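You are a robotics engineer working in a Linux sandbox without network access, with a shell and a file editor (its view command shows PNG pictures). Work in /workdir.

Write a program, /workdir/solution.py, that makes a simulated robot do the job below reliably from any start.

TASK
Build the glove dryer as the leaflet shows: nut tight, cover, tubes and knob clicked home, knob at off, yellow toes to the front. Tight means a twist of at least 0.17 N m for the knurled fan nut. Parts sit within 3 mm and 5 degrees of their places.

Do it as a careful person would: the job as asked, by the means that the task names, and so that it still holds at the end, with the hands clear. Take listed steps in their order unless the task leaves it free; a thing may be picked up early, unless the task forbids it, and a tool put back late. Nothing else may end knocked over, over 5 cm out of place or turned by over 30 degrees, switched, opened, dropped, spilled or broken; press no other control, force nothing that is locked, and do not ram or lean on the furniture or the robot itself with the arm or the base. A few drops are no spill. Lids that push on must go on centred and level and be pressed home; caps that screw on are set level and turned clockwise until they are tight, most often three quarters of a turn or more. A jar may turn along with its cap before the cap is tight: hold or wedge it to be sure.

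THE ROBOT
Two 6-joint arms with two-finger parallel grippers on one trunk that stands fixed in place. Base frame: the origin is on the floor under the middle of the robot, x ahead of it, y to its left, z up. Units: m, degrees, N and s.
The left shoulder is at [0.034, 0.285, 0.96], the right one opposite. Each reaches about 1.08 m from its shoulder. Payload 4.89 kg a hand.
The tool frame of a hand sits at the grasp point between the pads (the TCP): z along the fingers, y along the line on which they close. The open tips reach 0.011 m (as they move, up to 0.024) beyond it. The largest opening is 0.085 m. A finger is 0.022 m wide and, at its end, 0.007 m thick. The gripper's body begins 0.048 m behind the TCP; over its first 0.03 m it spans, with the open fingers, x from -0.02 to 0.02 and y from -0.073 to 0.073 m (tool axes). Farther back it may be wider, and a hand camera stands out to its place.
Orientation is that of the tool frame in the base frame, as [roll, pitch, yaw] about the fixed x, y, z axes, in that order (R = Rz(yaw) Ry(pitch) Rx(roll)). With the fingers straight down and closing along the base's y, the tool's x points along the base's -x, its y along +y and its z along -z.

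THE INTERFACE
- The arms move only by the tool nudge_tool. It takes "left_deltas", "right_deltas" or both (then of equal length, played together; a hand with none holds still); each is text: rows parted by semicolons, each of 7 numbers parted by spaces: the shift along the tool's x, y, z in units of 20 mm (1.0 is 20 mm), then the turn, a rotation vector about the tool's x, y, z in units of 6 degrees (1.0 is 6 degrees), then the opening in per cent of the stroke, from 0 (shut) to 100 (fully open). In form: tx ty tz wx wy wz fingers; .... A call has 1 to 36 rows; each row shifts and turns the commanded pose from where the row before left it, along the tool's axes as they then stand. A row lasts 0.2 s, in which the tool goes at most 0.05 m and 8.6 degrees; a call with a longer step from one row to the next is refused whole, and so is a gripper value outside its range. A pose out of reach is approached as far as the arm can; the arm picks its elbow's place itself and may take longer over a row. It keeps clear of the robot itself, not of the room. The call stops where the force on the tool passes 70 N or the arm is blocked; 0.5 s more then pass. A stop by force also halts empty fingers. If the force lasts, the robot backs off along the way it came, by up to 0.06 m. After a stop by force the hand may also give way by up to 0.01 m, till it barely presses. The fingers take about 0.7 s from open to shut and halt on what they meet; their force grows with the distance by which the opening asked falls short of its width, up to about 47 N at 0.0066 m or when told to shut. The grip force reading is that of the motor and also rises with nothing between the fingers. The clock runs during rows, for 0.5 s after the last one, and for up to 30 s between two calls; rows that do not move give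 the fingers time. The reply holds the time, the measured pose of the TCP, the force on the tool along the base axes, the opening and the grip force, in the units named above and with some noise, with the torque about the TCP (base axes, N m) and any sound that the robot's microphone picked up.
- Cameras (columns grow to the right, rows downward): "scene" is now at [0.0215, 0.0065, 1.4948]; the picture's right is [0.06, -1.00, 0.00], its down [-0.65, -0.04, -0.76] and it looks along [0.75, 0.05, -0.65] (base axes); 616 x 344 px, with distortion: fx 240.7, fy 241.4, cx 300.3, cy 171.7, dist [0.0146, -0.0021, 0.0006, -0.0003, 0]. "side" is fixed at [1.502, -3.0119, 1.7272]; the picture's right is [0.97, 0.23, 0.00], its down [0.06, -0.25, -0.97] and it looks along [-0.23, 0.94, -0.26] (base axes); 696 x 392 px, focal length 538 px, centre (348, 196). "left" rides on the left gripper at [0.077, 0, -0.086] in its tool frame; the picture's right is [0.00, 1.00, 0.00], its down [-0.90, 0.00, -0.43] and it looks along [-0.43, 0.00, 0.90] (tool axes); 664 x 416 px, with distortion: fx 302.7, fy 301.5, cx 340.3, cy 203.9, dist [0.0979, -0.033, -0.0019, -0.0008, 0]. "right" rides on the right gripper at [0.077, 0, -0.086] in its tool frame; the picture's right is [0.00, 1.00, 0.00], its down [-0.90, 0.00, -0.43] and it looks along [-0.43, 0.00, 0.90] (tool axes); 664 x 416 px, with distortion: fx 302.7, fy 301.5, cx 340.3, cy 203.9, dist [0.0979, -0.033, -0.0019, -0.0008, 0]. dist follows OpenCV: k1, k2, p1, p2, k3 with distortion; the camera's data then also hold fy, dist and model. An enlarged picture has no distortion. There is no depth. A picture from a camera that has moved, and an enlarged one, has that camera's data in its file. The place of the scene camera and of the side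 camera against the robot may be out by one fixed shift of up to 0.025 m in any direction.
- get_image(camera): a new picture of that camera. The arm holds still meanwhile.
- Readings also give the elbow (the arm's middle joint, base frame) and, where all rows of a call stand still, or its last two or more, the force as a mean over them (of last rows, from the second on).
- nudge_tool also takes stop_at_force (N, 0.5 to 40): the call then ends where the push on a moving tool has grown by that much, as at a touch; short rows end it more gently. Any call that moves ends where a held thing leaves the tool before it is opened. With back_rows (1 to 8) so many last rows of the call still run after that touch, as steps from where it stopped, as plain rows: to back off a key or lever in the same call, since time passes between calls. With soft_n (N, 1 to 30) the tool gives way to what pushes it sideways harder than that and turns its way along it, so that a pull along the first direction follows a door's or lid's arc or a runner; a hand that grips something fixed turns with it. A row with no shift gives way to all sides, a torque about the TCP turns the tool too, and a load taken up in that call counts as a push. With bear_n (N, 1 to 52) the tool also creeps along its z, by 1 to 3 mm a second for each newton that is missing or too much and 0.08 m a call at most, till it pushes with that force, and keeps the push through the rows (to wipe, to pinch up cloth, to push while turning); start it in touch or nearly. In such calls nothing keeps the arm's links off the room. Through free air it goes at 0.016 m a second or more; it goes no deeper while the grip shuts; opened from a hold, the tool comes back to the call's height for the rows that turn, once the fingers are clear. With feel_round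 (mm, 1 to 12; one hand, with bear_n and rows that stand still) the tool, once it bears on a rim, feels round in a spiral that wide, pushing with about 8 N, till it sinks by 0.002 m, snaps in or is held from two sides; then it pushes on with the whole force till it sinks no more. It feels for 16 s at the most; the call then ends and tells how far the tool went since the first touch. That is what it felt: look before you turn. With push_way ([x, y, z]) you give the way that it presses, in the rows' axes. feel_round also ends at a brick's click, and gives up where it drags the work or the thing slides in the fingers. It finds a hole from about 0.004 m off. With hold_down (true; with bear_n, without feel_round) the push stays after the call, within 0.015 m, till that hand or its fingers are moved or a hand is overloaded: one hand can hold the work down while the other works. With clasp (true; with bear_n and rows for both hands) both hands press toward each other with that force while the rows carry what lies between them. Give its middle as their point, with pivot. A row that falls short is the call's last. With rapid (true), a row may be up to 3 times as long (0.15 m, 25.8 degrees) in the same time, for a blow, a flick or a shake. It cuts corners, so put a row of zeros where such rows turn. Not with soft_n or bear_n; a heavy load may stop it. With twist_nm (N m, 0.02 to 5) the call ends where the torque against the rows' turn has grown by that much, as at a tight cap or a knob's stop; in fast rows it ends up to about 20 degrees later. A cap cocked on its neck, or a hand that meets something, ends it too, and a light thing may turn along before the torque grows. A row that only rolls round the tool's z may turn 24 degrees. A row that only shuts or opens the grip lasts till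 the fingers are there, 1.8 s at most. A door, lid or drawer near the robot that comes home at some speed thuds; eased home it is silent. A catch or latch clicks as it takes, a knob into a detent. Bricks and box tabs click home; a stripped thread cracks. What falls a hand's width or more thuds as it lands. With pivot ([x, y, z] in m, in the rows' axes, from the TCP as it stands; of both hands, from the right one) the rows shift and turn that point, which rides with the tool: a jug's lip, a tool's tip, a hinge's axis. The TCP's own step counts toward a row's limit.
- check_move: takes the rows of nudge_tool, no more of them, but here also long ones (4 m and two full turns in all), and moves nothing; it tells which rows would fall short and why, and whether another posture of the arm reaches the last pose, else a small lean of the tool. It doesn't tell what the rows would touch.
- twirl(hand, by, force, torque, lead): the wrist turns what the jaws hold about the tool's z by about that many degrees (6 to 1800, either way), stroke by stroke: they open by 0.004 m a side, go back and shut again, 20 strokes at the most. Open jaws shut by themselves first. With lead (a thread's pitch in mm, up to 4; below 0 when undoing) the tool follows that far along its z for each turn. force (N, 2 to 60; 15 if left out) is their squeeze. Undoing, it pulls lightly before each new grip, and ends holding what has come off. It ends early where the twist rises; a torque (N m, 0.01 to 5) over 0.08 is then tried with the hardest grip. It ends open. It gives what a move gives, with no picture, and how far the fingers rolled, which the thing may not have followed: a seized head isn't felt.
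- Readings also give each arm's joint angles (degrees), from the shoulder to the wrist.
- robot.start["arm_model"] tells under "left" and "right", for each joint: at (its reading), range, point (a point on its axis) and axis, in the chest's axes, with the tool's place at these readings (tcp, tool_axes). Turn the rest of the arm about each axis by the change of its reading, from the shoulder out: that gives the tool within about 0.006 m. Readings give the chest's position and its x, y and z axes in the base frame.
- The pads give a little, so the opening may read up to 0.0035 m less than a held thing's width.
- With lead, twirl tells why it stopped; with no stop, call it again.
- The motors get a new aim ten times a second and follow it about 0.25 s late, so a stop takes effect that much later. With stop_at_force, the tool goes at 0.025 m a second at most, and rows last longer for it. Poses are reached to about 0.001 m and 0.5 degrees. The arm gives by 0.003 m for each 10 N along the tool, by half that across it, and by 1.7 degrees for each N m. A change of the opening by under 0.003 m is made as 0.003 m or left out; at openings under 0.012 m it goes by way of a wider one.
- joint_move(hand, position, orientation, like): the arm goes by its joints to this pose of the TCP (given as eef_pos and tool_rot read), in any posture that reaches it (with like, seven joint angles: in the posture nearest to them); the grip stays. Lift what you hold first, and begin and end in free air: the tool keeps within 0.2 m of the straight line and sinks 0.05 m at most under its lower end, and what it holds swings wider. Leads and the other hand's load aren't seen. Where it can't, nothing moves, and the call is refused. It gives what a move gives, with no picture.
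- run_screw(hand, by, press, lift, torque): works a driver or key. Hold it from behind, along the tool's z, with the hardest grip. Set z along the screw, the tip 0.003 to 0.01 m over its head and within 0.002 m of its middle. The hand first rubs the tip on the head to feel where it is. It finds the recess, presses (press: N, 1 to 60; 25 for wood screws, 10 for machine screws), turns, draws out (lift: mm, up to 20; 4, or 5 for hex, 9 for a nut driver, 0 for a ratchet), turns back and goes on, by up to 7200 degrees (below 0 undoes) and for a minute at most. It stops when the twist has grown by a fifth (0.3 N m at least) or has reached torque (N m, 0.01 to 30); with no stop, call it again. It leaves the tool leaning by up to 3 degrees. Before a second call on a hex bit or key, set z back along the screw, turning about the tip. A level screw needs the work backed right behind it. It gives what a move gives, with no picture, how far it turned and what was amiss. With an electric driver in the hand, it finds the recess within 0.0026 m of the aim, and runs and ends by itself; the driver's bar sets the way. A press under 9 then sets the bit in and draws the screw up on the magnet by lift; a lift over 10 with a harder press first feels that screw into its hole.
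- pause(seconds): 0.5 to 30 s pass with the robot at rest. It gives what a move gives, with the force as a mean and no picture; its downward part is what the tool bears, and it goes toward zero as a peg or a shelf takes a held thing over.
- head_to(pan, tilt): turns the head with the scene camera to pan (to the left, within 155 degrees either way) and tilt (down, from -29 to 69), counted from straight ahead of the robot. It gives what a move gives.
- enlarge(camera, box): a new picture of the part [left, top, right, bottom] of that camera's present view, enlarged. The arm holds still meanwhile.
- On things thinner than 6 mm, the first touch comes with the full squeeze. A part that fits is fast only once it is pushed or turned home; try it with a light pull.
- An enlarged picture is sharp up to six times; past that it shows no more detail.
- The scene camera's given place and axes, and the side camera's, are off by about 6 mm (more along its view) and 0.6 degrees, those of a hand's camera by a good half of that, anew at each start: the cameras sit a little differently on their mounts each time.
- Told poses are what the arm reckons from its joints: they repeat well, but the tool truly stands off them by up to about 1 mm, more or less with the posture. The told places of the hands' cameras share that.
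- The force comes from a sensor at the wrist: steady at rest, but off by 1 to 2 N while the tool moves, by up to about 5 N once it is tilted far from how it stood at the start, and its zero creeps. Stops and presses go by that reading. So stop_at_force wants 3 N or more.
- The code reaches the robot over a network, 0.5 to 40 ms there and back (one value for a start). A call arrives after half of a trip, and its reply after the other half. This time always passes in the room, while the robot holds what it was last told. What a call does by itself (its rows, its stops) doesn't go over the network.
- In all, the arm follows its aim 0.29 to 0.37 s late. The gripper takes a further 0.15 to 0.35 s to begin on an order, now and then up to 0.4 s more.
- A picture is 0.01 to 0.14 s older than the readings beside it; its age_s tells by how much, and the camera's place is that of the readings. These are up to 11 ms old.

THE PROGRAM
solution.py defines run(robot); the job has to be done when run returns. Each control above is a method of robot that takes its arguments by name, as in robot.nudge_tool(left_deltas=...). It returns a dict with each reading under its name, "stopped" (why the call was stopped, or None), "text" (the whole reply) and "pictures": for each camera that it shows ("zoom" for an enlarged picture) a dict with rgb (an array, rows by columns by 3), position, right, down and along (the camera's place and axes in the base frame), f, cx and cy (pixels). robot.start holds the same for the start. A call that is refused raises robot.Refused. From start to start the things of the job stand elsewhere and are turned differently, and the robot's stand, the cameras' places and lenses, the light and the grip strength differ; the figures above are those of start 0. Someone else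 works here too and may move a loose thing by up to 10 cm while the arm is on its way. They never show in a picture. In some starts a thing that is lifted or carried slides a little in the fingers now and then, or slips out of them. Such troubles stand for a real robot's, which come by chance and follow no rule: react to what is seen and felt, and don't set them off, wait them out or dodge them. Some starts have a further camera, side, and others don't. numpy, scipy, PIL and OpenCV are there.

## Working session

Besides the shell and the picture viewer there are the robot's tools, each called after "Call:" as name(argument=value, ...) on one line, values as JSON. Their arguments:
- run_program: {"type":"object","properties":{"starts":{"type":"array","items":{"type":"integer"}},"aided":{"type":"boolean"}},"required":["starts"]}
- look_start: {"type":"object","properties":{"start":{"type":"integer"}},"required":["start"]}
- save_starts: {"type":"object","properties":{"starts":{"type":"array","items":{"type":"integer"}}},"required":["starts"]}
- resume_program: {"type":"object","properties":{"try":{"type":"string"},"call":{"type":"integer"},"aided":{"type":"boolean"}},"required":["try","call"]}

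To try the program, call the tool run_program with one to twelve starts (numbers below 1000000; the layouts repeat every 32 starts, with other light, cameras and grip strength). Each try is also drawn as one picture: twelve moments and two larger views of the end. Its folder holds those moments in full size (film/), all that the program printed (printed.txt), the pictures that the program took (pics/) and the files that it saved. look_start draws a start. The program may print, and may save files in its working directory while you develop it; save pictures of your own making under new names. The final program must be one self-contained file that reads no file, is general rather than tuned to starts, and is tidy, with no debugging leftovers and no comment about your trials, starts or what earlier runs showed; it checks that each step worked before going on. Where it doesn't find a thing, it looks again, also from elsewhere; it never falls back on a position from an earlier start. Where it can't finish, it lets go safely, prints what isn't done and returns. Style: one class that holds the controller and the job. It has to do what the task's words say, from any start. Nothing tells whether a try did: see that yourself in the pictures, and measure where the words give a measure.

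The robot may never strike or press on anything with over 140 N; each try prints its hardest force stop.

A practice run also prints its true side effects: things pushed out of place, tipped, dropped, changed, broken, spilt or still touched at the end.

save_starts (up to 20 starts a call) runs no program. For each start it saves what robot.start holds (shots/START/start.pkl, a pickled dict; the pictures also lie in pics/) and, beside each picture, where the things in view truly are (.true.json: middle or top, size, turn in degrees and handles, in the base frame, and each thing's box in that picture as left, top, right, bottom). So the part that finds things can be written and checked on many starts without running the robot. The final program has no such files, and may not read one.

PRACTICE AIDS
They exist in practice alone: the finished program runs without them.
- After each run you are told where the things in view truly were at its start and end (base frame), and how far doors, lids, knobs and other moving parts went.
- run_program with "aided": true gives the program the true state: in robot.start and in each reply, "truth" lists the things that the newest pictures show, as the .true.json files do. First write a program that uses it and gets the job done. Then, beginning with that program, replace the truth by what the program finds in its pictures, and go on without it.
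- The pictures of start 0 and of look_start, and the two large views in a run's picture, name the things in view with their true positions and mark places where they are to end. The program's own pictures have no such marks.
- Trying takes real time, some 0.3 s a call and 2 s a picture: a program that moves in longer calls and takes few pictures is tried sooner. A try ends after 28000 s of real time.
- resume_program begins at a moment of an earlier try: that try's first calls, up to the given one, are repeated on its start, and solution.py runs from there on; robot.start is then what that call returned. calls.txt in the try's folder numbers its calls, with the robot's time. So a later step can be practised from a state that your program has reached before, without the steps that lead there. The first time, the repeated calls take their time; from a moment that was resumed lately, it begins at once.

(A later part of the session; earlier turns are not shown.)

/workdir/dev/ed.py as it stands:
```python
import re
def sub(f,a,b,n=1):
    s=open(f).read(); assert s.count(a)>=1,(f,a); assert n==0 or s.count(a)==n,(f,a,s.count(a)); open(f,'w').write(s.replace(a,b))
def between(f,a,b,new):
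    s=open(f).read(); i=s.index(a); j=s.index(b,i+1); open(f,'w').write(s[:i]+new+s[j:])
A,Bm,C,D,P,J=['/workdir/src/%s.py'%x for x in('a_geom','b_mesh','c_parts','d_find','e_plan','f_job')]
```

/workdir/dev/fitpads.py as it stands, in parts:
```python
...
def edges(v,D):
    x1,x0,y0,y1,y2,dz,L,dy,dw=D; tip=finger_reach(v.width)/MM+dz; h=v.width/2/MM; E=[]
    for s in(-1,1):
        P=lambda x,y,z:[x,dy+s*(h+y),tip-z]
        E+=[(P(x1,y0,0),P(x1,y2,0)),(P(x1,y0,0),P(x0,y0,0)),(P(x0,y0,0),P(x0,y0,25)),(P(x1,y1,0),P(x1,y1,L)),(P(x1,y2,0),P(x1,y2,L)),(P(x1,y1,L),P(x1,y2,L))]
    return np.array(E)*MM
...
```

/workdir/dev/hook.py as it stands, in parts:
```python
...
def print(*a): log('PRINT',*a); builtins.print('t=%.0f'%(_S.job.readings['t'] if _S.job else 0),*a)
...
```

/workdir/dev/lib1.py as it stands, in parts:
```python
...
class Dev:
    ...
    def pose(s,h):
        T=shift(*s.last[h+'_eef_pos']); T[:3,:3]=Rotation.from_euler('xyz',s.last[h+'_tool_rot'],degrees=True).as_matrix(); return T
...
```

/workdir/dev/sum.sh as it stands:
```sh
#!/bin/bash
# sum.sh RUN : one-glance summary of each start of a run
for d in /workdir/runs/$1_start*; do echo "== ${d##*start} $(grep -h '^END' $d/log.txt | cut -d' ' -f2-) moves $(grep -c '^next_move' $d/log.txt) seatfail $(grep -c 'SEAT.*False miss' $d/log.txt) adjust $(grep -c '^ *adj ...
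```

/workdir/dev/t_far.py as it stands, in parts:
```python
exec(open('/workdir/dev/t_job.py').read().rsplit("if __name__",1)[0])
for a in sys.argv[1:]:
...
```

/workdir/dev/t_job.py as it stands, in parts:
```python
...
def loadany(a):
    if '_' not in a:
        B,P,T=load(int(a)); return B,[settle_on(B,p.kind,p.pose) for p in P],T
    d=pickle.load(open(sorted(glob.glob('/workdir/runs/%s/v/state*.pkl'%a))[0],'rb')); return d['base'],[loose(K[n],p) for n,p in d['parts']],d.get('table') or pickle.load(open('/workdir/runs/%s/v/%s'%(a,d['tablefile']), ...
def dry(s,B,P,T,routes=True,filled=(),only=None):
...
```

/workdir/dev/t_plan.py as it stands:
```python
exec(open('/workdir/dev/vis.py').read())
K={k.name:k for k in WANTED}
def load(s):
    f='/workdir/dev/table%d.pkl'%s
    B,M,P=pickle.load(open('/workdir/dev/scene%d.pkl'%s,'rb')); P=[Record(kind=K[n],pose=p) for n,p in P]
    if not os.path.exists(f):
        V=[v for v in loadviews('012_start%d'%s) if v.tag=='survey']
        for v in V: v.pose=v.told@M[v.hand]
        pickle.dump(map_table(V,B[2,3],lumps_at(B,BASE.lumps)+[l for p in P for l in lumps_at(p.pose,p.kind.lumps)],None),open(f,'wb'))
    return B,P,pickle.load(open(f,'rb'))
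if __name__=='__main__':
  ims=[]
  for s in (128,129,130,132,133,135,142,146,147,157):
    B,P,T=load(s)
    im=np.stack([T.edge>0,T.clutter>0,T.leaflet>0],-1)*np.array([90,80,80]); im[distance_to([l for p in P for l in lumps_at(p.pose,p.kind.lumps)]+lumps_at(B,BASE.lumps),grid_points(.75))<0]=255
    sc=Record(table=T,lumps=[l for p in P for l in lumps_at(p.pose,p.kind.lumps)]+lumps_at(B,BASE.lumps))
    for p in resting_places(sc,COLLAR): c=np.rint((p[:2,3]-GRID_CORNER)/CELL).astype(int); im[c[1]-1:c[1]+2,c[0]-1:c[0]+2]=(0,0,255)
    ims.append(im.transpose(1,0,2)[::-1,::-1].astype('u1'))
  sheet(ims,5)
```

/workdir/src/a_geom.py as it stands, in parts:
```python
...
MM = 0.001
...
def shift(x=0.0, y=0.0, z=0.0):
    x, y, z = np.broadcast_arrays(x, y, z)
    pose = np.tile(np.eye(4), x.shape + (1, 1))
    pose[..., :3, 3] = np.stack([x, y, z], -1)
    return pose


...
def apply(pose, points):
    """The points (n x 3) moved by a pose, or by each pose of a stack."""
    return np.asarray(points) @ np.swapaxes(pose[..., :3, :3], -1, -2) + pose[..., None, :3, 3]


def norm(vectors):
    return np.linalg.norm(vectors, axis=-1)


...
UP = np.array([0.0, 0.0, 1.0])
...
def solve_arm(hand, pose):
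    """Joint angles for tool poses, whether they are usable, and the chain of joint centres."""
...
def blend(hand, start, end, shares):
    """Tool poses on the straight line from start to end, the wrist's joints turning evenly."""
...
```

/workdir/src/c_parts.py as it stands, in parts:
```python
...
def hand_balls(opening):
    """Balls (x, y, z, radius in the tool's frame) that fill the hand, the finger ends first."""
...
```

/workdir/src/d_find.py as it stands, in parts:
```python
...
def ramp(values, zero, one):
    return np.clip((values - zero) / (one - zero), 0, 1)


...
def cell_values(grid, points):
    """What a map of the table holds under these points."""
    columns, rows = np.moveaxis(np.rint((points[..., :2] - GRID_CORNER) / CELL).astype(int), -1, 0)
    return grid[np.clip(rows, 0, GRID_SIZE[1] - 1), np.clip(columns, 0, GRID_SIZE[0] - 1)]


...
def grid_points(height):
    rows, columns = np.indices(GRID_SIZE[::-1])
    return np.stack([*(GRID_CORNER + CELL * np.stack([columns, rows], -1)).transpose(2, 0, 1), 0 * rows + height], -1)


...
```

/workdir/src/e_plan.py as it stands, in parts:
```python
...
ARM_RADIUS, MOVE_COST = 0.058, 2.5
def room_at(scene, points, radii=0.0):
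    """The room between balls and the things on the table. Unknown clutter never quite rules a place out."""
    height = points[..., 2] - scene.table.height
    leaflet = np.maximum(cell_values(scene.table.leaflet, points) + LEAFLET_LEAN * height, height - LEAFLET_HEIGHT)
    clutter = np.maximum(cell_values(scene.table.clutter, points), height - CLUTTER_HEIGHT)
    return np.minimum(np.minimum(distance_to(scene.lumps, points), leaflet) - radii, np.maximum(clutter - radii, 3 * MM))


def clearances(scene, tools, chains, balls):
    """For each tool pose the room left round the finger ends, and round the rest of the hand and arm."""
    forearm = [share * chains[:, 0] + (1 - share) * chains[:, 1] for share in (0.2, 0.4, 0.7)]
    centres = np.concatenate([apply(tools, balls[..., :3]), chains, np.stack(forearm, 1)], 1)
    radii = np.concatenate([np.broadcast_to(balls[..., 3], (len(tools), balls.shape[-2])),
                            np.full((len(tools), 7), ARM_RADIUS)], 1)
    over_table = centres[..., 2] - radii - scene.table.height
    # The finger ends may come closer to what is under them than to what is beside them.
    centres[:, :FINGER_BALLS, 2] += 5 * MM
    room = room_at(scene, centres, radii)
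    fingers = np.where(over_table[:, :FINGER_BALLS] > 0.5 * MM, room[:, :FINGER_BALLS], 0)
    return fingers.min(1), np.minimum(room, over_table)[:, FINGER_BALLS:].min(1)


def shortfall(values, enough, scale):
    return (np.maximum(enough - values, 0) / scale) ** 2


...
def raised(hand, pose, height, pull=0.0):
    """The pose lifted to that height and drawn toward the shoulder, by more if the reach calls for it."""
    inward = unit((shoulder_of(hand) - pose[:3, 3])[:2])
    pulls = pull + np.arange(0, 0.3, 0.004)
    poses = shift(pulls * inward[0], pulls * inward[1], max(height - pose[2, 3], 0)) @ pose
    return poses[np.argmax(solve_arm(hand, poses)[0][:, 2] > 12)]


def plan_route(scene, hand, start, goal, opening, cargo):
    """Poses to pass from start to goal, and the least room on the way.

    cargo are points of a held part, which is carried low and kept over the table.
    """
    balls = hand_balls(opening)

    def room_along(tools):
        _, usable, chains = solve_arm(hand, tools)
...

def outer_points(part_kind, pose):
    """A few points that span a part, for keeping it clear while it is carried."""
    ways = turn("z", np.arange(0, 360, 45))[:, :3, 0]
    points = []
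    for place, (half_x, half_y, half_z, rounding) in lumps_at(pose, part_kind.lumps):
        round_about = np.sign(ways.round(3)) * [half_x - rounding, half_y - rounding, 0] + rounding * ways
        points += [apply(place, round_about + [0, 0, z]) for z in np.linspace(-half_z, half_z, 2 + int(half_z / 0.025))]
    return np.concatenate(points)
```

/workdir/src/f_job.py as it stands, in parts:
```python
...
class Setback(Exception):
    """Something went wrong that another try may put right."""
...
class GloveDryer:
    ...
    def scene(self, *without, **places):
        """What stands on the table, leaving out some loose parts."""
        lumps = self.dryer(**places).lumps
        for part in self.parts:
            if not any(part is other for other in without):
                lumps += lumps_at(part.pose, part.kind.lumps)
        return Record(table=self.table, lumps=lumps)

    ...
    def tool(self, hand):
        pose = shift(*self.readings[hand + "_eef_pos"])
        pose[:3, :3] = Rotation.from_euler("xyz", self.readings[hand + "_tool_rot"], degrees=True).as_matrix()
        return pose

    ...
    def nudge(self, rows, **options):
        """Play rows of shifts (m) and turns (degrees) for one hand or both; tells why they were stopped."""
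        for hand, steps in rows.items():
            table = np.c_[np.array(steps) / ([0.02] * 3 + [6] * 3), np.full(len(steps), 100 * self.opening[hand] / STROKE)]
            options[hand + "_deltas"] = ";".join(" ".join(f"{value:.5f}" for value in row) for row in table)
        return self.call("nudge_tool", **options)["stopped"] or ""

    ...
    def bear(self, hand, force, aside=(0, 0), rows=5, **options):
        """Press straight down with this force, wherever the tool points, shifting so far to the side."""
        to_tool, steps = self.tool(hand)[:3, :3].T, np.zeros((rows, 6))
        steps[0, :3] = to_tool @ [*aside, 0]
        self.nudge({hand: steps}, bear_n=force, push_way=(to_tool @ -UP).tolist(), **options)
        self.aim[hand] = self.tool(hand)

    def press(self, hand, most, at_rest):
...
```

```bash
cd /workdir && f=runs/020_start220/log.txt; n=$(grep -n "PRINT" $f | head -1 | cut -d: -f1); sed -n "$((n-32)),$((n+22))p" $f | grep -v plan_route | cut -c1-250
```

```text
  #272 t588  L15 <0.9350 0.1726 0.8239 l170 h165> w62.4/62.0 g0 F[0 0 0]  
  #273 t589  L1 <0.9339 0.1706 0.8243 l170 h165> w62.4/62.0 g0 F[0 0 0]  
  look_at_part(left, [collar <0.9442 0.1678 0.7398 l0 h-15>])
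    see [view76] fit(sup 0.72 match 0.99 seen 131 vals [ 0.3 -0.8  0.   0.  -0.   0.   1.1])
    now [collar <0.9445 0.1670 0.7398 l0 h-15>] est-true [ 1.5 -0.  -0.2] yaw 0.0
  #275 t590  L2 <0.9422 0.1675 0.7796 l170 h165> w62.4/62.0 g0 F[0 0 0]  
  #276 t591  L3 <0.9445 0.1676 0.7658 l170 h165> w62.4/62.0 g0 F[0 0 0] {'stop_at_force': 6} 
  #277 t593  L3 <0.9443 0.1675 0.7648 l170 h165> w45.1/44.5 g2 F[ 0 -1  0]  
  #278 t594  L4 <0.9442 0.1676 0.7791 l170 h165> w45.1/44.5 g2 F[ 0  0 -1] {'stop_at_force': 8} 
install([collar <-0.1100 -0.0520 0.0610 l0 h0>], <0.8097 -0.0799 0.8008 l0 h-18>)
  bring_over(<0.8097 -0.0799 0.8008 l0 h-18>, 0.065)
    #279 t596  L4 <0.9438 0.1673 0.8597 l170 h165> w45.1/44.5 g2 F[0 0 0]  
    #280 t599  L12 <0.8093 -0.0803 0.8895 l170 h162> w45.1/44.5 g2 F[0 0 0]  
    find_in_hand() = fit(sup 0.63 match 0.91 seen 178 vals [ 0.3 -0.1  0.9  0.   1.6  0.  -0.2]) 
       <0.8097 -0.0804 0.8654 l1 h-17> moved [-0.  -0.1  0.9  0.   1.6  0. ] est-true [ 1.8 -0.5  0.4] yaw 0.0
  base [view77] fit(sup 0.51 match 0.81 seen 123 vals [ 0.8 -2.3  0.   0.  -0.  -0.   0. ]) est-true [ 1.3 -2.5 -0.2] yaw 0.3
  insert([collar <-0.1100 -0.0520 0.0610 l0 h0>], <0.8096 -0.0817 0.8249 l168 h162>)
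    #282 t601  L2 <0.8102 -0.0823 0.8583 l168 h162> w44.8/44.5 g2 F[0 0 0] {'stop_at_force': 6} 
    #283 t604  L23 <0.8108 -0.0816 0.8483 l168 h162> w47.5/44.5 g12 F[0 0 0] {'stop_at_force': 4} STOP stopped in row 9 (left hand): the held thing left the tool; the commanded pose is now the measured one
    #284 t605  L16 <0.8108 -0.0812 0.8455 l168 h162> w48.1/44.5 g13 F[1 0 1] {'stop_at_force': 4} STOP stopped in row 6 (left hand): the force on the tool changed by as much as was asked; the commanded pose now lies on the row's line, as far along as
    #285 t616  L3 <0.8107 -0.0803 0.8405 l168 h165> w46.7/44.5 g9 F[0 0 0] {'bear_n': 10, 'feel_round': 4} STOP stopped in row 3 (left hand): it sank and bears again, or is held from two sides; the commanded pose is now the measured one
    #286 t624  L3 <0.8108 -0.0806 0.8332 l167 h166> w45.9/44.5 g7 F[1 0 0] {'bear_n': 10, 'feel_round': 4} STOP stopped in row 3 (left hand): it sank and bears again, or is held from two sides; the commanded pose is now the measured one
  SEAT collar False miss [1.2 1.1 8.3] tilt 12 fast False
  #287 t626  L10 <0.8106 -0.0806 0.8673 l167 h166> w45.9/44.5 g6 F[ 1  0 -1] {'stop_at_force': 8} 
  bring_over(<0.8105 -0.0821 0.8008 l0 h-18>, 0.065)
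    #288 t627  L1 <0.8091 -0.0812 0.8902 l168 h162> w45.9/44.5 g6 F[ 0 -1 -1]  
    find_in_hand() = fit(sup 0.69 match 0.93 seen 107 vals [-4.1 -0.1  1.6  0.1  4.6 -0.   0.5]) 
       <0.8077 -0.0810 0.8812 l24 h-18> moved [-2.4 -0.2 15.1  0.1 24.6 -0. ] est-true [1.1 0.2 1.6] yaw 0.0
  base [view78] fit(sup 0.52 match 0.81 seen 122 vals [-0.2  0.5  0.  -0.  -0.   0.   0. ]) est-true [ 1.  -1.9 -0.2] yaw 0.3
PRINT trying again, as the collar sits awkwardly in the fingers
free_hands()
  #290 t630  L9 <0.8090 -0.0817 0.9207 l168 h162> w45.9/44.5 g6 F[ 0  0 -1] {'stop_at_force': 8} 
  set_down(<0.7960 0.0680 0.7398 l0 h-15>)
    bring_over(<0.7960 0.0680 0.7398 l0 h-15>, 0.045)
      #291 t633  L8 <0.7929 0.0691 0.7942 l144 h165> w45.9/44.5 g7 F[ 1 -1  0]  
      find_in_hand() = fit(sup 0.72 match 0.85 seen 112 vals [-0.   0.1 -0.1  0.1 -0.2 -0.   0.2]) 
         <0.7952 0.0684 0.7853 l0 h-15> moved [-0.1  0.1 -0.1  0.1 -0.2 -0. ] est-true [0.2 0.4 1.3] yaw -0.0
    #293 t634  L4 <0.7958 0.0686 0.7737 l170 h165> w45.9/44.5 g6 F[0 0 0] {'stop_at_force': 6} 
    #294 t637  L11 <0.7951 0.0686 0.7636 l170 h165> w45.9/44.5 g7 F[0 0 1] {'stop_at_force': 3.5} STOP stopped in row 11 (left hand): the force on the tool changed by as much as was asked; the commanded pose now lies on the row's line, as far along a
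    let_go()
      #295 t639  L3 <0.7951 0.0686 0.7636 l170 h165> w61.6/62.0 g0 F[0 0 1]  
      #296 t640  L6 <0.7855 0.0708 0.8226 l170 h165> w61.6/62.0 g0 F[0 0 0]  
    park(left)
      #297 t644  L14 <0.4206 0.4498 1.1205 l180 h180> w61.6/62.0 g0 F[ 0 -1  0]  
survey()
  park(left)
  park(right)
  #298 t646  L7 <0.5001 0.1808 1.1199 l179 h179> w85.3/85.0 g0 F[0 0 1] R7 <0.5010 -0.1798 1.1185 l179 h-179> w85.3/85.0 g0 F[ 0 -2  0]  
  #303 t648  L5 <0.6601 0.1801 1.1203 l180 h-146> w85.3/85.0 g0 F[0 0 0] R5 <0.6606 -0.1805 1.1198 l180 h146> w85.3/85.0 g0 F[-1 -2  0]  
```

```bash
cd /workdir && f=runs/020_start220/log.txt; n=$(grep -n "PRINT" $f | sed -n 2p | cut -d: -f1); sed -n "$((n-34)),$((n+8))p" $f | grep -v plan_route | cut -c1-220; tail -n +$((n+8)) $f | grep -n "next_move\|adjust\|\[collar <0.[78].* 0.8\|find_at" | head -12 | cut -c1-220
```

```text
  base [view114] fit(sup 0.56 match 0.75 seen 189 vals [ 0.1  0.8  0.   0.   0.  -0.   0. ]) est-true [ 0.9 -1.1 -0.2] yaw 0.3
  find_at_place() = fit(sup 0.80 match 0.88 seen 89 vals [-0.2  0.2  0.1  0.  -0.2 -0.   1.7] beside 0.3 above 0.1 lean 0.2 turned 0.0) 
    AT collar [114] est-true [ 1.   0.4 -0.1] yaw 0.0
next_move([4]) = MOVE(collar left <1.0969 0.3290 0.7398 l0 h135> tool<1.0880 0.3379 0.7613 l120 h-45> w48 -> <0.7997 -0.3005 0.8008 l0 h162> tool<0.7877 -0.2967 0.8223 l120 h-18> cost 17.3 site) 
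pick(MOVE(collar left <1.0969 0.3290 0.7398 l0 h135> tool<1.0880 0.3379 0.7613 l120 h-45> w48 -> <0.7997 -0.3005 0.8008 l0 h162> tool<0.7877 -0.2967 0.8223 l120 h-18> cost 17.3 site))
  park(right)
    #354 t707  R14 <0.4200 -0.4492 1.1181 l180 h-180> w62.4/62.0 g0 F[ 0 -1  0]  
    #355 t708  R1 <0.4204 -0.4508 1.1203 l180 h180> w62.4/62.0 g0 F[ 0 -1  0]  
  #356 t712  L17 <1.0510 0.3751 0.7902 l120 h-44> w62.4/62.0 g0 F[-2 -1 -1]  
  look_at_part(left, [collar <1.0969 0.3290 0.7398 l0 h135>])
    see [view115] fit(sup 0.71 match 1.00 seen 192 vals [-0.3 -0.8  0.  -0.  -0.   0.   0.5])
    now [collar <1.0966 0.3282 0.7398 l0 h135>] est-true [ 0.6  0.2 -0.2] yaw 0.0
  #358 t713  L1 <1.0699 0.3551 0.7752 l120 h-45> w62.4/62.0 g0 F[-1  0 -2]  
  #359 t715  L6 <1.0870 0.3380 0.7602 l120 h-45> w62.4/62.0 g0 F[-1 -1  0] {'stop_at_force': 6} 
  #360 t717  L3 <1.0874 0.3370 0.7608 l120 h-45> w44.8/44.5 g2 F[-1  0  0]  
  #361 t719  L5 <1.0879 0.3370 0.7748 l120 h-45> w44.8/44.5 g2 F[-1 -1 -2] {'stop_at_force': 8} 
install([collar <0.1100 -0.0520 0.0610 l0 h0>], <0.7997 -0.3005 0.8008 l0 h162>)
  bring_over(<0.7997 -0.3005 0.8008 l0 h162>, 0.065)
    #362 t721  L10 <1.0879 0.3374 1.0192 l120 h-45> w44.8/44.5 g2 F[-1 -2 -2]  
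    #363 t729  L36 <0.8377 -0.1947 1.0184 l124 h48> w44.8/44.5 g1 F[ 0  0 -2]  
    #364 t731  L7 <0.7894 -0.2978 1.0185 l120 h-18> w44.8/44.5 g2 F[ 0 -1 -1]  
    #365 t732  L1 <0.7874 -0.2967 1.0197 l120 h-18> w44.8/44.5 g2 F[ 1 -1 -1]  
    #366 t734  L6 <0.7877 -0.2968 0.8867 l120 h-18> w44.3/44.5 g0 F[0 0 0]  STOP stopped in row 6 (left hand): the held thing left the tool; the commanded pose is now the measured one
    find_in_hand() = fit(sup 0.10 match 0.44 seen 166 vals [ 0.3  0.1  0.1  0.  -0.  -0.   0.8]) 
       <0.7994 -0.3008 0.8658 l0 h162> moved [ 0.3  0.1  0.1  0.  -0.  -0. ] est-true [ 0.5  0.2 43.8] yaw -0.0
    #368 t736  L1 <0.7876 -0.2968 0.8865 l120 h-18> w44.3/44.5 g0 F[ 0 -1 -1]  
    find_in_hand() = fit(sup 0.10 match 0.45 seen 167 vals [ 0.7  0.3 -0.2  0.   0.   0.   1.2]) 
       <0.7989 -0.3008 0.8653 l0 h162> moved [ 0.7  0.3 -0.2  0.   0.   0. ] est-true [-0.1  0.2 43.3] yaw -0.0
    find_in_hand() = fit(sup 0.11 match 0.43 seen 167 vals [ 0.7 -0.3 -0.8  0.   0.  -0.   0.1]) 
       <0.7991 -0.3002 0.8647 l0 h162> moved [ 0.7 -0.3 -0.8  0.   0.  -0. ] est-true [ 0.1  0.8 42.7] yaw -0.0
  base [view118] fit(sup 0.59 match 0.80 seen 185 vals [-1.   1.1  0.  -0.   0.   0.   0. ]) est-true [-0.1 -0.1 -0.2] yaw 0.3
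PRINT trying again, as the collar sits awkwardly in the fingers
free_hands()
  #371 t739  L9 <0.7875 -0.2970 0.9173 l120 h-18> w44.3/44.5 g0 F[ 0 -1 -2] {'stop_at_force': 8} 
  find_in_hand() = fit(sup 0.13 match 0.26 seen 168 vals [ 0.4 -0.3 -0.5 -0.   0.2 -0.  -0. ]) 
     <0.7993 -0.3005 0.8957 l0 h162> moved [ 0.4 -0.3 -0.5 -0.   0.2 -0. ] truth-
PRINT trying again, as the collar slipped out of the fingers
free_hands()
  #373 t742  L5 <0.7459 -0.2836 0.9423 l120 h-18> w44.3/44.5 g0 F[ 1 -1 -1] {'stop_at_force': 15} 
survey()
27:     [collar <0.7992 -0.3000 0.8227 l17 h-93>] 0.60 est-true [ 0.9 -0.7  0.4] yaw 0.0
28:next_move([4]) = MOVE(collar right <0.7992 -0.3000 0.8227 l17 h102> tool<0.8021 -0.3065 0.8468 l172 h-77> w48 -> <0.8000 -0.3001 0.8008 l0 h-3> tool<0.8005 -0.3001 0.8259 l170 h177> cost 2.7 site) 
35:  look_at_part(right, [collar <0.7992 -0.3000 0.8227 l17 h102>])
37:    now [collar <0.7999 -0.3008 0.8227 l16 h102>] est-true [ 1.5 -1.4  0.5] yaw -0.0
61:  find_at_place() = fit(sup 0.81 match 0.84 seen 97 vals [-0.3 -0.2 -0.3 -0.  -0.2  0.   1.8] beside 0.3 above -0.3 lean 0.2 turned 0.0) 
63:next_move([4]) = MOVE(long tube right <0.8494 -0.4094 0.7398 l0 h-15> tool<0.8472 -0.4088 0.8667 l170 h165> w36 -> <0.9158 -0.0997 0.8128 l0 h12> tool<0.9136 -0.1002 0.9397 l170 h-168> cost 2.7 site) 
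102:  find_at_place() = fit(sup 0.67 match 0.86 seen 104 vals [0.  0.1 0.4 0.1 0.  0.  0.3] beside 0.1 above 0.4 lean 0.1 turned 0.0) 
104:next_move([4]) = MOVE(short tube left <0.9494 0.0423 0.7398 l0 h-15> tool<0.9451 0.0434 0.8061 l160 h165> w36 -> <0.8091 -0.0803 0.8128 l0 h-33> tool<0.8054 -0.0778 0.8791 l160 h147> cost 3.2 site) cpu 1.2
143:  find_at_place() = fit(sup 0.77 match 0.91 seen 98 vals [ 0.1  0.3  0.  -0.2 -0.3  0.   1. ] beside 0.3 above 0.0 lean 0.4 turned 0.0) 
145:next_move([4]) = MOVE(long tube left <1.0051 0.2958 0.7398 l0 h-0> tool<1.0006 0.2958 0.8661 l160 h180> w36 -> <0.7480 0.0840 0.7398 l0 h-15> tool<0.7437 0.0852 0.8661 l160 h165> cost 5.7 table) 
171:next_move([4]) = MOVE(long tube right <0.7474 0.0840 0.7398 l0 h30> tool<0.7474 0.0840 0.8669 l180 h-150> w36 -> <0.9080 -0.2901 0.8128 l0 h-2> tool<0.9080 -0.2901 0.9399 l180 h178> cost 2.5 site) 
210:  find_at_place() = fit(sup 0.76 match 0.91 seen 99 vals [ 0.1 -0.3  0.7  0.   0.1 -0.   0. ] beside 0.3 above 0.7 lean 0.1 turned 0.0) 
```

```bash
cd /workdir && cp -r src /tmp/src_020 && cp -r src dev/src_020 && cat dev/t_job.py && sed -n 1,60p src/a_geom.py && grep -n "def distance_to" -A22 src/b_mesh.py
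```

```text
exec(open('/workdir/dev/t_plan.py').read().rsplit("if __name__",1)[0])
def job(B,P,T,filled=()):
    j=GloveDryer.__new__(GloveDryer); j.steps=leaflet_steps(); j.places=[p for st in j.steps for p in st]; j.base=B; j.table=T; j.load=None; j.built=BASE.mesh
    j.parts=P
    for p,f in zip(j.places,filled): p.filled=f
    return j
def settle_on(B,k,p):
    p=p.copy(); p[2,3]+=B[2,3]-apply(p,k.mesh.corners)[:,2].min(); return loose(k,p)
def loadany(a):
    if '_' not in a:
        B,P,T=load(int(a)); return B,[settle_on(B,p.kind,p.pose) for p in P],T
    d=pickle.load(open(sorted(glob.glob('/workdir/runs/%s/v/state*.pkl'%a))[0],'rb')); return d['base'],[loose(K[n],p) for n,p in d['parts']],d.get('table') or pickle.load(open('/workdir/runs/%s/v/%s'%(a,d['tablefile']),'rb'))
def dry(s,B,P,T,routes=True,filled=(),only=None):
    j=job(B,P,T,filled)
    aim={h:as_right_arm(h,PARKED) for h in HANDS}; out=[]; t=time.process_time(); n=0
    for step in j.steps:
        for _ in range(16):
            if all(p.filled for p in step): break
            try: m=j.next_move(step)
            except Setback as e:
                pl=j.most_hemmed_in([q for q in step if not q.filled]); c=[p for p in j.parts if p.kind is pl.kind]
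                out.append('\n  FAIL %s site %.1f %s\n'%(pl.kind.name,site_options(j.scene(),pl,B).costs.min(),[(apply(p.pose,[p.kind.mesh.centre])[0,:2].round(2),round(heading(p.pose[:3,2 if 80<lean(p.pose)<100 else 0])),round(options(j.scene(p),p.kind,p.pose[None]).costs.min(),1)) for p in c])); pl.filled=True
                if c: j.forget(c[0])
                continue
            a,b=m.start@m.grip.pose,m.end@m.grip.pose; k=m.part.kind; back=shift(0,0,-m.grip.back); n+=1; rr=''
            sc=j.scene(m.part); ca=tool_costs(sc,m.hand,a[None],[m.grip],.014)[0]; cb=tool_costs(sc,m.hand,b[None],[m.grip],m.place.travel+.005 if m.place else .014)[0]
            if routes:
                r1=plan_route(j.scene(),m.hand,aim[m.hand],a@back,m.grip.width+PLAY,[]); cg=outer_points(k,inverse(m.grip.pose)); tr=m.place.travel if m.place else .004
                hv=raised(m.hand,b,b[2,3]+tr+.035); r2=plan_route(sc,m.hand,raised(m.hand,a,a[2,3]+.014),hv,m.grip.width,cg); r3=plan_route(sc,m.hand,hv,shift(0,0,tr+.004)@b,m.grip.width,cg)
                r4=plan_route(j.scene(m.part,filled=[m.place] if m.place else []),m.hand,b@back,as_right_arm(m.hand,PARKED),m.grip.width+PLAY,[])
                rr=''.join(' R%d:%.0f/%.1f'%(i,r.room*1e3,r.cost) for i,r in enumerate((r1,r2,r3,r4)) if r.room<.002 or r.cost>2.2)
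                aim={h:as_right_arm(h,PARKED) for h in HANDS}; aim[m.hand]=b@back
            if not m.place or rr or max(ca,cb)>3 or m.grip.penalty>0: out.append('%s%s w%.0f %s%.0f:%.0f>%.0f:%.0f%s'%(k.name[-3:] if k is NUT else k.name[:4],'' if m.place else '~' if lean(m.end)<1 or lean(m.end)>179 else '_',m.grip.width*1e3,m.hand[0].upper(),180-lean(a),ca,180-lean(b),cb,rr))
            j.forget(m.part)
            if m.place: m.place.filled=True
            else: j.parts.append(loose(k,m.end))
    print(s,'moves',n,'t %.0f'%(time.process_time()-t),', '.join(out),flush=True)
if __name__=='__main__':
    for s in sys.argv[1:]: dry(s,*loadany(s))
import functools
import itertools
from types import SimpleNamespace as Record

import cv2
import numpy as np
from scipy.spatial.transform import Rotation

MM = 0.001
HANDS = ("left", "right")


# --------------------------------------------------------------------------------------
# Poses: 4 x 4 matrices, angles in degrees. Most functions also take stacks of them.
# --------------------------------------------------------------------------------------

def shift(x=0.0, y=0.0, z=0.0):
    x, y, z = np.broadcast_arrays(x, y, z)
    pose = np.tile(np.eye(4), x.shape + (1, 1))
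    pose[..., :3, 3] = np.stack([x, y, z], -1)
    return pose


def turn(axis, degrees):
    angle = np.radians(degrees)
    i, j = {"x": (1, 2), "y": (2, 0), "z": (0, 1)}[axis]
    pose = np.tile(np.eye(4), np.shape(angle) + (1, 1))
    pose[..., i, i] = pose[..., j, j] = np.cos(angle)
    pose[..., j, i] = np.sin(angle)
    pose[..., i, j] = -np.sin(angle)
    return pose


def twist(values):
    """The pose with this shift (m) and rotation vector (degrees)."""
    pose = shift(*values[:3])
    pose[:3, :3] = Rotation.from_rotvec(values[3:6], degrees=True).as_matrix()
    return pose


def untwist(pose):
    return np.r_[pose[:3, 3], Rotation.from_matrix(pose[:3, :3]).as_rotvec(degrees=True)]


def inverse(pose):
    return np.linalg.inv(pose)


def apply(pose, points):
    """The points (n x 3) moved by a pose, or by each pose of a stack."""
    return np.asarray(points) @ np.swapaxes(pose[..., :3, :3], -1, -2) + pose[..., None, :3, 3]


def norm(vectors):
    return np.linalg.norm(vectors, axis=-1)


def unit(vectors):
    return vectors / np.maximum(norm(vectors), 1e-12)[..., None]

82:def distance_to(lumps, points):
83-    """The distance from each point to the nearest lump; below zero inside one."""
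84-    x, y, z = np.ascontiguousarray(np.moveaxis(points, -1, 0), np.float32)
85-    least = np.full(x.shape, 1.0, np.float32)
86-    for place, size in lumps:
87-        *halves, rounding = size.tolist()
88-        a, b, c = (np.abs(row[0] * x + row[1] * y + row[2] * z + row[3]) - half
89-                   for row, half in zip(inverse(place).tolist(), halves))
90-        side = corner_distance(a + rounding, b + rounding) - rounding
91-        least = np.minimum(least, corner_distance(side, c))
92-    return least
93-
94-
95-def corner_distance(first, second):
96-    """The distance to a right-angled corner from the distances to its two faces."""
97-    outside = np.sqrt(np.maximum(first, 0) ** 2 + np.maximum(second, 0) ** 2)
98-    return outside + np.minimum(np.maximum(first, second), 0)
99-
100-
101-def facing(mesh, pose):
102-    """Which faces of a mesh, posed in the camera's frame, look toward the camera."""
103-    return dot(mesh.normals, inverse(pose)[:3, 3] - mesh.triangles[:, 0]) > 1e-7
104-
```

```bash
cd /workdir && python3 - <<'E'
exec(open('/workdir/dev/ed.py').read())
between(P,'def plan_route(','def outer_points(','''def fall_risk(table, feet):
    """The chance that a part ends on the floor if it slips while its foot is at these points."""
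    inland, height = cell_values(table.edge, feet) + 0.03, np.maximum(feet[..., 2] - table.height, 0)
    return 0.5 * np.exp(np.minimum(-2 * inland / (height + 0.02), 0.7))


def leg_length(hand, starts, ends):
    """How far the hand's outer parts travel between poses."""
    turns = np.abs(solve_arm(hand, starts)[0] - solve_arm(hand, ends)[0])[..., 3:].sum(-1)
    return norm((ends - starts)[..., :3, 3]) + 0.08 * np.radians(turns)


def plan_route(scene, hand, start, goal, opening, cargo):
    """Poses to pass from start to goal, and the least room on the way.

    cargo are points of a held part, which is carried low and well inside the table's edges.
    A route leads over a pose above its start, one on the way and one above its goal.
    """
    balls, table, laden = hand_balls(opening), scene.table, len(cargo) > 0
    heights = table.height + np.array([0.03, 0.055, 0.085, 0.12, 0.17, 0.22, 0.28, 0.34, 0.42][0 if laden else 5:])

    def feet(tools):
        points = apply(tools, cargo if laden else np.zeros((1, 3)))
        return np.concatenate([points[..., :2].mean(-2), points[..., 2:].min(-2)], -1)

    def room_of(tools):
        _, usable, chains = solve_arm(hand, tools)
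        room = np.minimum(*clearances(scene, tools, chains, balls))
        if laden:
            room = np.minimum(np.minimum(room, room_at(scene, apply(tools, cargo)).min(1)), feet(tools)[:, 2] - table.height)
        return np.where(usable | (norm((tools[:, None] - [start, goal])[..., :3, 3]).min(1) < 1e-4), room, -1.0)

    def above(pose):
        poses = [raised(hand, pose, height + pose[2, 3] - feet(pose)[2], pull) for height in heights for pull in (0, 0.07, 0.2)]
        return np.unique([pose] + poses, axis=0)

    def plain_costs(starts, ends):
        shares, length = np.linspace(0.05, 0.95, 10)[:, None, None, None], leg_length(hand, starts[:, None], ends)
        risk = fall_risk(table, (1 - shares) * feet(starts)[:, None] + shares * feet(ends)).mean(0)
        return (length + 0.05 * (length > 1e-6)) * (1 + 30 * laden * risk)

    layers = [start[None], above(start), above(start), above(goal), goal[None]]
    if laden:
        spots = grid_points(0)[::20, ::20][table.edge[::20, ::20] > 0.06]
        turned = blend(hand, start, goal, np.array([0, 0.5, 1]))
        poses = (shift(*spots.T)[:, None, None] @ shift(0, 0, heights[:5])[:, None] @ shift(*-feet(turned).T) @ turned).reshape(-1, 4, 4)
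        layers[2] = np.concatenate([layers[2], poses[room_of(poses) > 0.025]])
    costs, rooms = [plain_costs(*pair) for pair in zip(layers, layers[1:])], {}
    end_rooms = room_of(np.stack([start, goal]))
    # A leg is only checked for room once it is part of the route that seems best.
    while True:
        totals = costs[0].T[:, :, None] + costs[1][:, :, None] + costs[2] + costs[3][:, 0]
        picks = (0, *np.unravel_index(np.argmin(totals), totals.shape), 0)
        legs = [(k, picks[k], picks[k + 1]) for k in range(4) if costs[k][picks[k], picks[k + 1]] > 1e-6]
        unchecked = [leg for leg in legs if leg not in rooms]
        if not unchecked:
            return Record(cost=totals.min(), vias=[layers[k + 1][j] for k, _, j in legs[:-1]],
                          room=min((rooms[leg] for leg in legs), default=0.0))
        k, i, j = unchecked[0]
        ends = layers[k][i], layers[k + 1][j]
        tools = blend(hand, *ends, np.linspace(0, 1, 2 + int(leg_length(hand, *ends) / 0.015)))
        room = room_of(tools)
        wanted = np.minimum(0.03, (end_rooms + 0.25 * norm((tools[:, None] - [start, goal])[..., :3, 3])).min(1))
        rooms[k, i, j] = (room - np.minimum(wanted, 0)).min()
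        costs[k][i, j] += 0.2 * min(shortfall(room, wanted - 1 * MM, 5 * MM).max(), 200) + 50 * (rooms[k, i, j] < 0)


''')
sub(P,'''    radii = np.concatenate([np.broadcast_to(balls[..., 3], (len(tools), balls.shape[-2])),
                            np.full((len(tools), 7), ARM_RADIUS)], 1)
''','''    # Up on the dryer the arm needs more room, as it sags when it presses a part home.
    arm = ARM_RADIUS + 0.025 * ramp(tools[:, 2, 3] - scene.table.height, 0.03, 0.07)
    radii = np.concatenate([np.broadcast_to(balls[..., 3], (len(tools), balls.shape[-2])), np.tile(arm[:, None], 7)], 1)
''')
sub(J,'''        self.nudge({hand: steps}, bear_n=force, push_way=(to_tool @ -UP).tolist(), **options)
        self.aim[hand] = self.tool(hand)
''','''        stop = self.nudge({hand: steps}, bear_n=force, push_way=(to_tool @ -UP).tolist(), **options)
        self.aim[hand] = self.tool(hand)
        if "on something outside" in stop:
            raise Setback("the arm met something")
''')
E
grep -h "blocked" runs/0[12]*/log.txt | grep -o "the arm was blocked[^;]*" | sort | uniq -c
cat > dev/t_route.py <<'E'
exec(open('/workdir/dev/t_job.py').read().rsplit("if __name__",1)[0])
new_route=plan_route; ns=dict(globals()); src=open('/workdir/dev/src_020/e_plan.py').read()
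exec(src[src.index('def plan_route('):src.index('def outer_points(')],ns); old_route=ns['plan_route']
ST=[]
def measure(sc,hand,s,g,r,cargo):
    ps=[s,*r.vias,g]; tot=rk=0
    for a,b in zip(ps,ps[1:]):
        if np.allclose(a,b): continue
        L=leg_length(hand,a,b); t=blend(hand,a,b,np.linspace(0,1,20)); tot+=L
        if len(cargo):
            p=apply(t,cargo); rk+=L*fall_risk(sc.table,np.c_[p[...,:2].mean(1),p[...,2].min(1)]).mean()
    return tot,rk
def plan_route(sc,hand,s,g,o,cargo):
    out=[]
    for f in (old_route,new_route):
        t=time.process_time(); r=f(sc,hand,s,g,o,cargo); out+=[*measure(sc,hand,s,g,r,cargo),r.room,time.process_time()-t,len(r.vias)]
    ST.append([len(cargo)>0]+out); r.cost=0; return r
for s in sys.argv[1:]:
    ST.clear(); dry(s,*loadany(s)); a=np.array(ST); l=a[a[:,0]>0]; e=a[a[:,0]==0]
    print('   laden len %.1f>%.1f risk %.3f>%.3f (sum %.2f>%.2f) cpu %.1f>%.1f max %.1f | empty len %.1f>%.1f cpu %.1f>%.1f  room drop %d'%(l[:,1].sum(),l[:,6].sum(),l[:,2].sum()/l[:,1].sum(),l[:,7].sum()/l[:,6].sum(),l[:,2].sum(),l[:,7].sum(),l[:,4].sum(),l[:,9].sum(),l[:,9].max(),e[:,1].sum(),e[:,6].sum(),e[:,4].sum(),e[:,9].sum(),((a[:,8]<a[:,3]-.003)&(a[:,8]<.015)).sum()))
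E
timeout 560 python3 dev/t_route.py 020_start192 020_start220 020_start196
```

```text
      7 the arm was blocked (forearm on something outside)
      2 the arm was blocked (hand on something outside)
020_start192 moves 23 t 47 coll~ w48 L0:0>0:0, coll~ w48 L0:0>0:0, long~ w36 L40:1>50:2, shor~ w36 L0:0>0:0, boot~ w43 L0:0>0:0
   laden len 13.5>12.4 risk 0.079>0.051 (sum 1.07>0.63) cpu 1.3>21.2 max 3.1 | empty len 29.7>29.4 cpu 0.5>0.8  room drop 0
020_start220 moves 22 t 56 filt~ w58 L0:0>0:0, coll~ w48 L0:0>0:0, coll w48 L60:11>60:4, long~ w36 L20:0>20:0, glov~ w17 L0:0>0:0
   laden len 15.3>14.0 risk 0.102>0.046 (sum 1.56>0.65) cpu 1.3>31.7 max 5.0 | empty len 29.4>28.8 cpu 0.4>0.8  room drop 0
020_start196 moves 21 t 40 coll~ w48 L0:0>0:0, long_ w36 L20:2>20:0, shor w36 L42:2>50:2, glov w54 L30:1>30:1, boot~ w43 L0:0>0:0
   laden len 13.8>12.4 risk 0.067>0.026 (sum 0.92>0.33) cpu 1.0>18.9 max 3.1 | empty len 29.6>29.0 cpu 0.4>0.6  room drop 0
```

```bash
cd /workdir && grep "blocked" runs/0[12]*/log.txt | cut -c1-190; cat > /tmp/x.py <<'E'
exec(open('/workdir/dev/t_route.py').read().rsplit("for s in sys",1)[0])
pr=plan_route
def plan_route(sc,hand,s,g,o,cargo):
    r=pr(sc,hand,s,g,o,cargo)
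    if len(cargo) and r.vias:
        f=lambda p:'(%.2f %.2f h%3.0f e%3.0f)'%(*p[:2,3],(apply(p,cargo)[:,2].min()-sc.table.height)*1e3,cell_values(sc.table.edge,p[:3,3])*1e3)
        print(hand[0],*map(f,[s,*r.vias,g]),'room %.0f'%(r.room*1e3),'risk %.3f>%.3f cpu %.1f'%(ST[-1][2],ST[-1][7],ST[-1][9]))
    return r
dry('x',*loadany('020_start192'))
E
python3 /tmp/x.py
```

```text
runs/014_start157/log.txt:      #299 t555+1.4  R1 <0.8300 0.0057 0.8246 l180 h-149> w30.8/0.0 F[-3 -2 -9]  STOP stopped in row 1 (right hand): the arm was blocked (hand on something outside)
runs/014_start157/log.txt:PRINT trying again: the arm met something: stopped in row 1 (right hand): the arm was blocked (hand on something outside); the commanded pose is now the measured on
runs/019_start177/log.txt:    #410 t822  L5 <0.8161 -0.2865 0.8711 l98 h151> w35.5/0.0 g37 F[-9  9 -3] {'bear_n': 29.6} STOP stopped in row 4 (left hand): the arm was blocked (forearm on som
runs/019_start177/log.txt:    #411 t824  L5 <0.8160 -0.2861 0.8752 l97 h152> w35.5/0.0 g36 F[-2  5 -4] {'bear_n': 37.0} STOP stopped in row 4 (left hand): the arm was blocked (forearm on som
runs/019_start177/log.txt:    #412 t826  L6 <0.8175 -0.2871 0.8802 l95 h154> w35.5/0.0 g37 F[-4  6 -1] {'bear_n': 3} STOP stopped in row 6 (left hand): the arm was blocked (forearm on someth
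runs/020_start196/log.txt:    #471 t880  L5 <0.8292 -0.2533 0.8711 l97 h164> w34.8/0.0 g40 F[-3  5  0] {'bear_n': 22.2} STOP stopped in row 4 (left hand): the arm was blocked (forearm on som
runs/020_start196/log.txt:    #472 t882  L5 <0.8301 -0.2538 0.8732 l97 h165> w34.8/0.0 g40 F[-4  6 -2] {'bear_n': 29.6} STOP stopped in row 4 (left hand): the arm was blocked (forearm on som
runs/020_start196/log.txt:    #473 t883  L5 <0.8306 -0.2537 0.8781 l96 h170> w34.8/0.0 g40 F[-6  8  0] {'bear_n': 37.0} STOP stopped in row 4 (left hand): the arm was blocked (forearm on som
runs/020_start196/log.txt:    #476 t887  L5 <0.8285 -0.2516 0.8832 l95 h175> w50.3/50.0 g0 F[ 0  2 -2]  STOP stopped in row 3 (left hand): the arm was blocked (forearm on something outside);
r (0.66 0.28 h 14 e 36) (0.70 0.26 h 85 e 75) (0.88 -0.19 h129 e198) room 14 risk 0.041>0.023 cpu 0.8
r (0.71 -0.01 h 14 e 64) (0.78 0.02 h120 e134) (0.88 -0.19 h129 e198) room 14 risk 0.031>0.011 cpu 0.3
l (0.72 0.40 h 14 e 67) (0.77 0.34 h 85 e 97) (0.88 -0.19 h129 e201) room 14 risk 0.024>0.015 cpu 0.8
r (0.73 -0.29 h 14 e 60) (0.73 -0.29 h 85 e 60) (0.81 -0.21 h134 e151) (0.88 -0.19 h134 e198) room 14 risk 0.016>0.016 cpu 0.7
r (0.85 0.11 h 14 e184) (0.84 0.10 h120 e196) (0.94 -0.14 h120 e136) (0.95 -0.19 h114 e126) room 14 risk 0.012>0.013 cpu 1.2
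r (0.73 -0.19 h 14 e 68) (0.73 -0.19 h 85 e 68) (0.81 -0.19 h106 e148) room 14 risk 0.012>0.011 cpu 0.1
r (0.75 0.11 h 14 e110) (0.78 0.02 h120 e134) (0.94 -0.09 h126 e129) room 14 risk 0.024>0.011 cpu 0.4
l (0.65 0.47 h 14 e -9) (0.78 0.18 h120 e148) (0.72 -0.12 h 39 e 58) room 14 risk 0.123>0.026 cpu 0.5
r (0.72 -0.12 h 14 e 58) (0.72 -0.12 h 85 e 58) (0.86 -0.22 h170 e193) (0.94 -0.28 h126 e127) room 14 risk 0.038>0.024 cpu 0.9
l (0.81 0.33 h 14 e 92) (0.78 0.26 h120 e155) (0.72 -0.12 h 39 e 58) room 14 risk 0.030>0.015 cpu 1.1
r (0.72 -0.12 h 14 e 58) (0.72 -0.12 h 85 e 58) (0.83 -0.30 h126 e156) room 14 risk 0.020>0.017 cpu 0.3
l (0.92 0.09 h 14 e126) (0.86 0.10 h120 e181) (0.83 -0.08 h126 e174) room 14 risk 0.006>0.006 cpu 0.3
r (1.06 -0.33 h 14 e 34) (1.06 -0.33 h 30 e 34) (0.93 -0.22 h170 e150) (0.93 -0.09 h126 e134) room 14 risk 0.069>0.025 cpu 1.1
l (0.98 0.31 h 14 e 30) (0.93 0.31 h120 e 57) (0.71 0.10 h 39 e 68) room 14 risk 0.050>0.019 cpu 1.6
r (0.71 0.10 h 14 e 76) (0.71 0.10 h 30 e 76) (0.86 -0.14 h170 e196) (0.93 -0.28 h126 e127) room 14 risk 0.045>0.017 cpu 0.8
l (0.91 0.20 h 14 e116) (0.86 0.18 h 30 e171) (0.72 0.10 h 39 e 76) room 14 risk 0.002>0.000 cpu 0.1
r (0.72 0.10 h 14 e 76) (0.78 -0.06 h120 e128) (0.83 -0.30 h126 e156) room 14 risk 0.029>0.017 cpu 0.3
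l (1.00 0.04 h 14 e 44) (0.85 0.02 h120 e195) (0.82 -0.07 h126 e170) room 14 risk 0.010>0.006 cpu 0.3
r (0.72 -0.43 h 14 e 34) (0.78 -0.22 h170 e113) (0.83 -0.08 h188 e178) room 14 risk 0.095>0.052 cpu 0.8
r (0.84 0.02 h 14 e190) (0.70 0.10 h120 e 60) (0.83 -0.30 h188 e156) room 9 risk 0.078>0.056 cpu 1.5
r (0.81 -0.45 h 14 e 38) (0.81 -0.45 h220 e 38) (0.87 -0.12 h280 e200) (0.93 -0.09 h248 e133) room 3 risk 0.186>0.138 cpu 3.1
r (0.81 0.10 h 14 e168) (0.75 0.06 h280 e109) (0.93 -0.28 h248 e127) room 14 risk 0.093>0.083 cpu 3.4
x moves 23 t 47 coll~ w48 L0:0>0:0, coll~ w48 L0:0>0:0, long~ w36 L40:1>50:2, shor~ w36 L0:0>0:0, boot~ w43 L0:0>0:0
```

```bash
cd /workdir && sed -i 's/ thud \$(grep/ blocked $(grep -c "was blocked" $d\/log.txt) thud $(grep/' dev/sum.sh
ls -d runs/01[789]_start* runs/020_start* | sed 's/runs\///' | python3 -c "
import sys
d={}
for l in sys.stdin:
    l=l.strip(); d[int(l.split('start')[1])%32]=l
print(sorted(set(range(32))-set(d)),file=sys.stderr); print(' '.join(d[k] for k in sorted(d)))" > /tmp/list; cat /tmp/list; L=($(cat /tmp/list)); (python3 dev/t_job.py ${L[@]:0:14} > /tmp/d1 2>&1 &  python3 dev/t_job.py ${L[@]:14} > /tmp/d2 2>&1; wait); cat /tmp/d1 /tmp/d2
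```

```text
020_start192 020_start193 020_start195 020_start196 020_start197 020_start198 018_start135 019_start168 019_start169 017_start138 020_start203 018_start140 018_start141 018_start143 018_start144 019_start177 018_start146 020_start211 019_start180 017_start149 018_start150 018_start151 019_start184 019_start185 018_start154 019_start187 020_start220 020_start221 019_start190 017_start159
Still running in the background as job /tmp/bash_jobs.1000/cd23da212714 (pid 8920).[2, 14]
```

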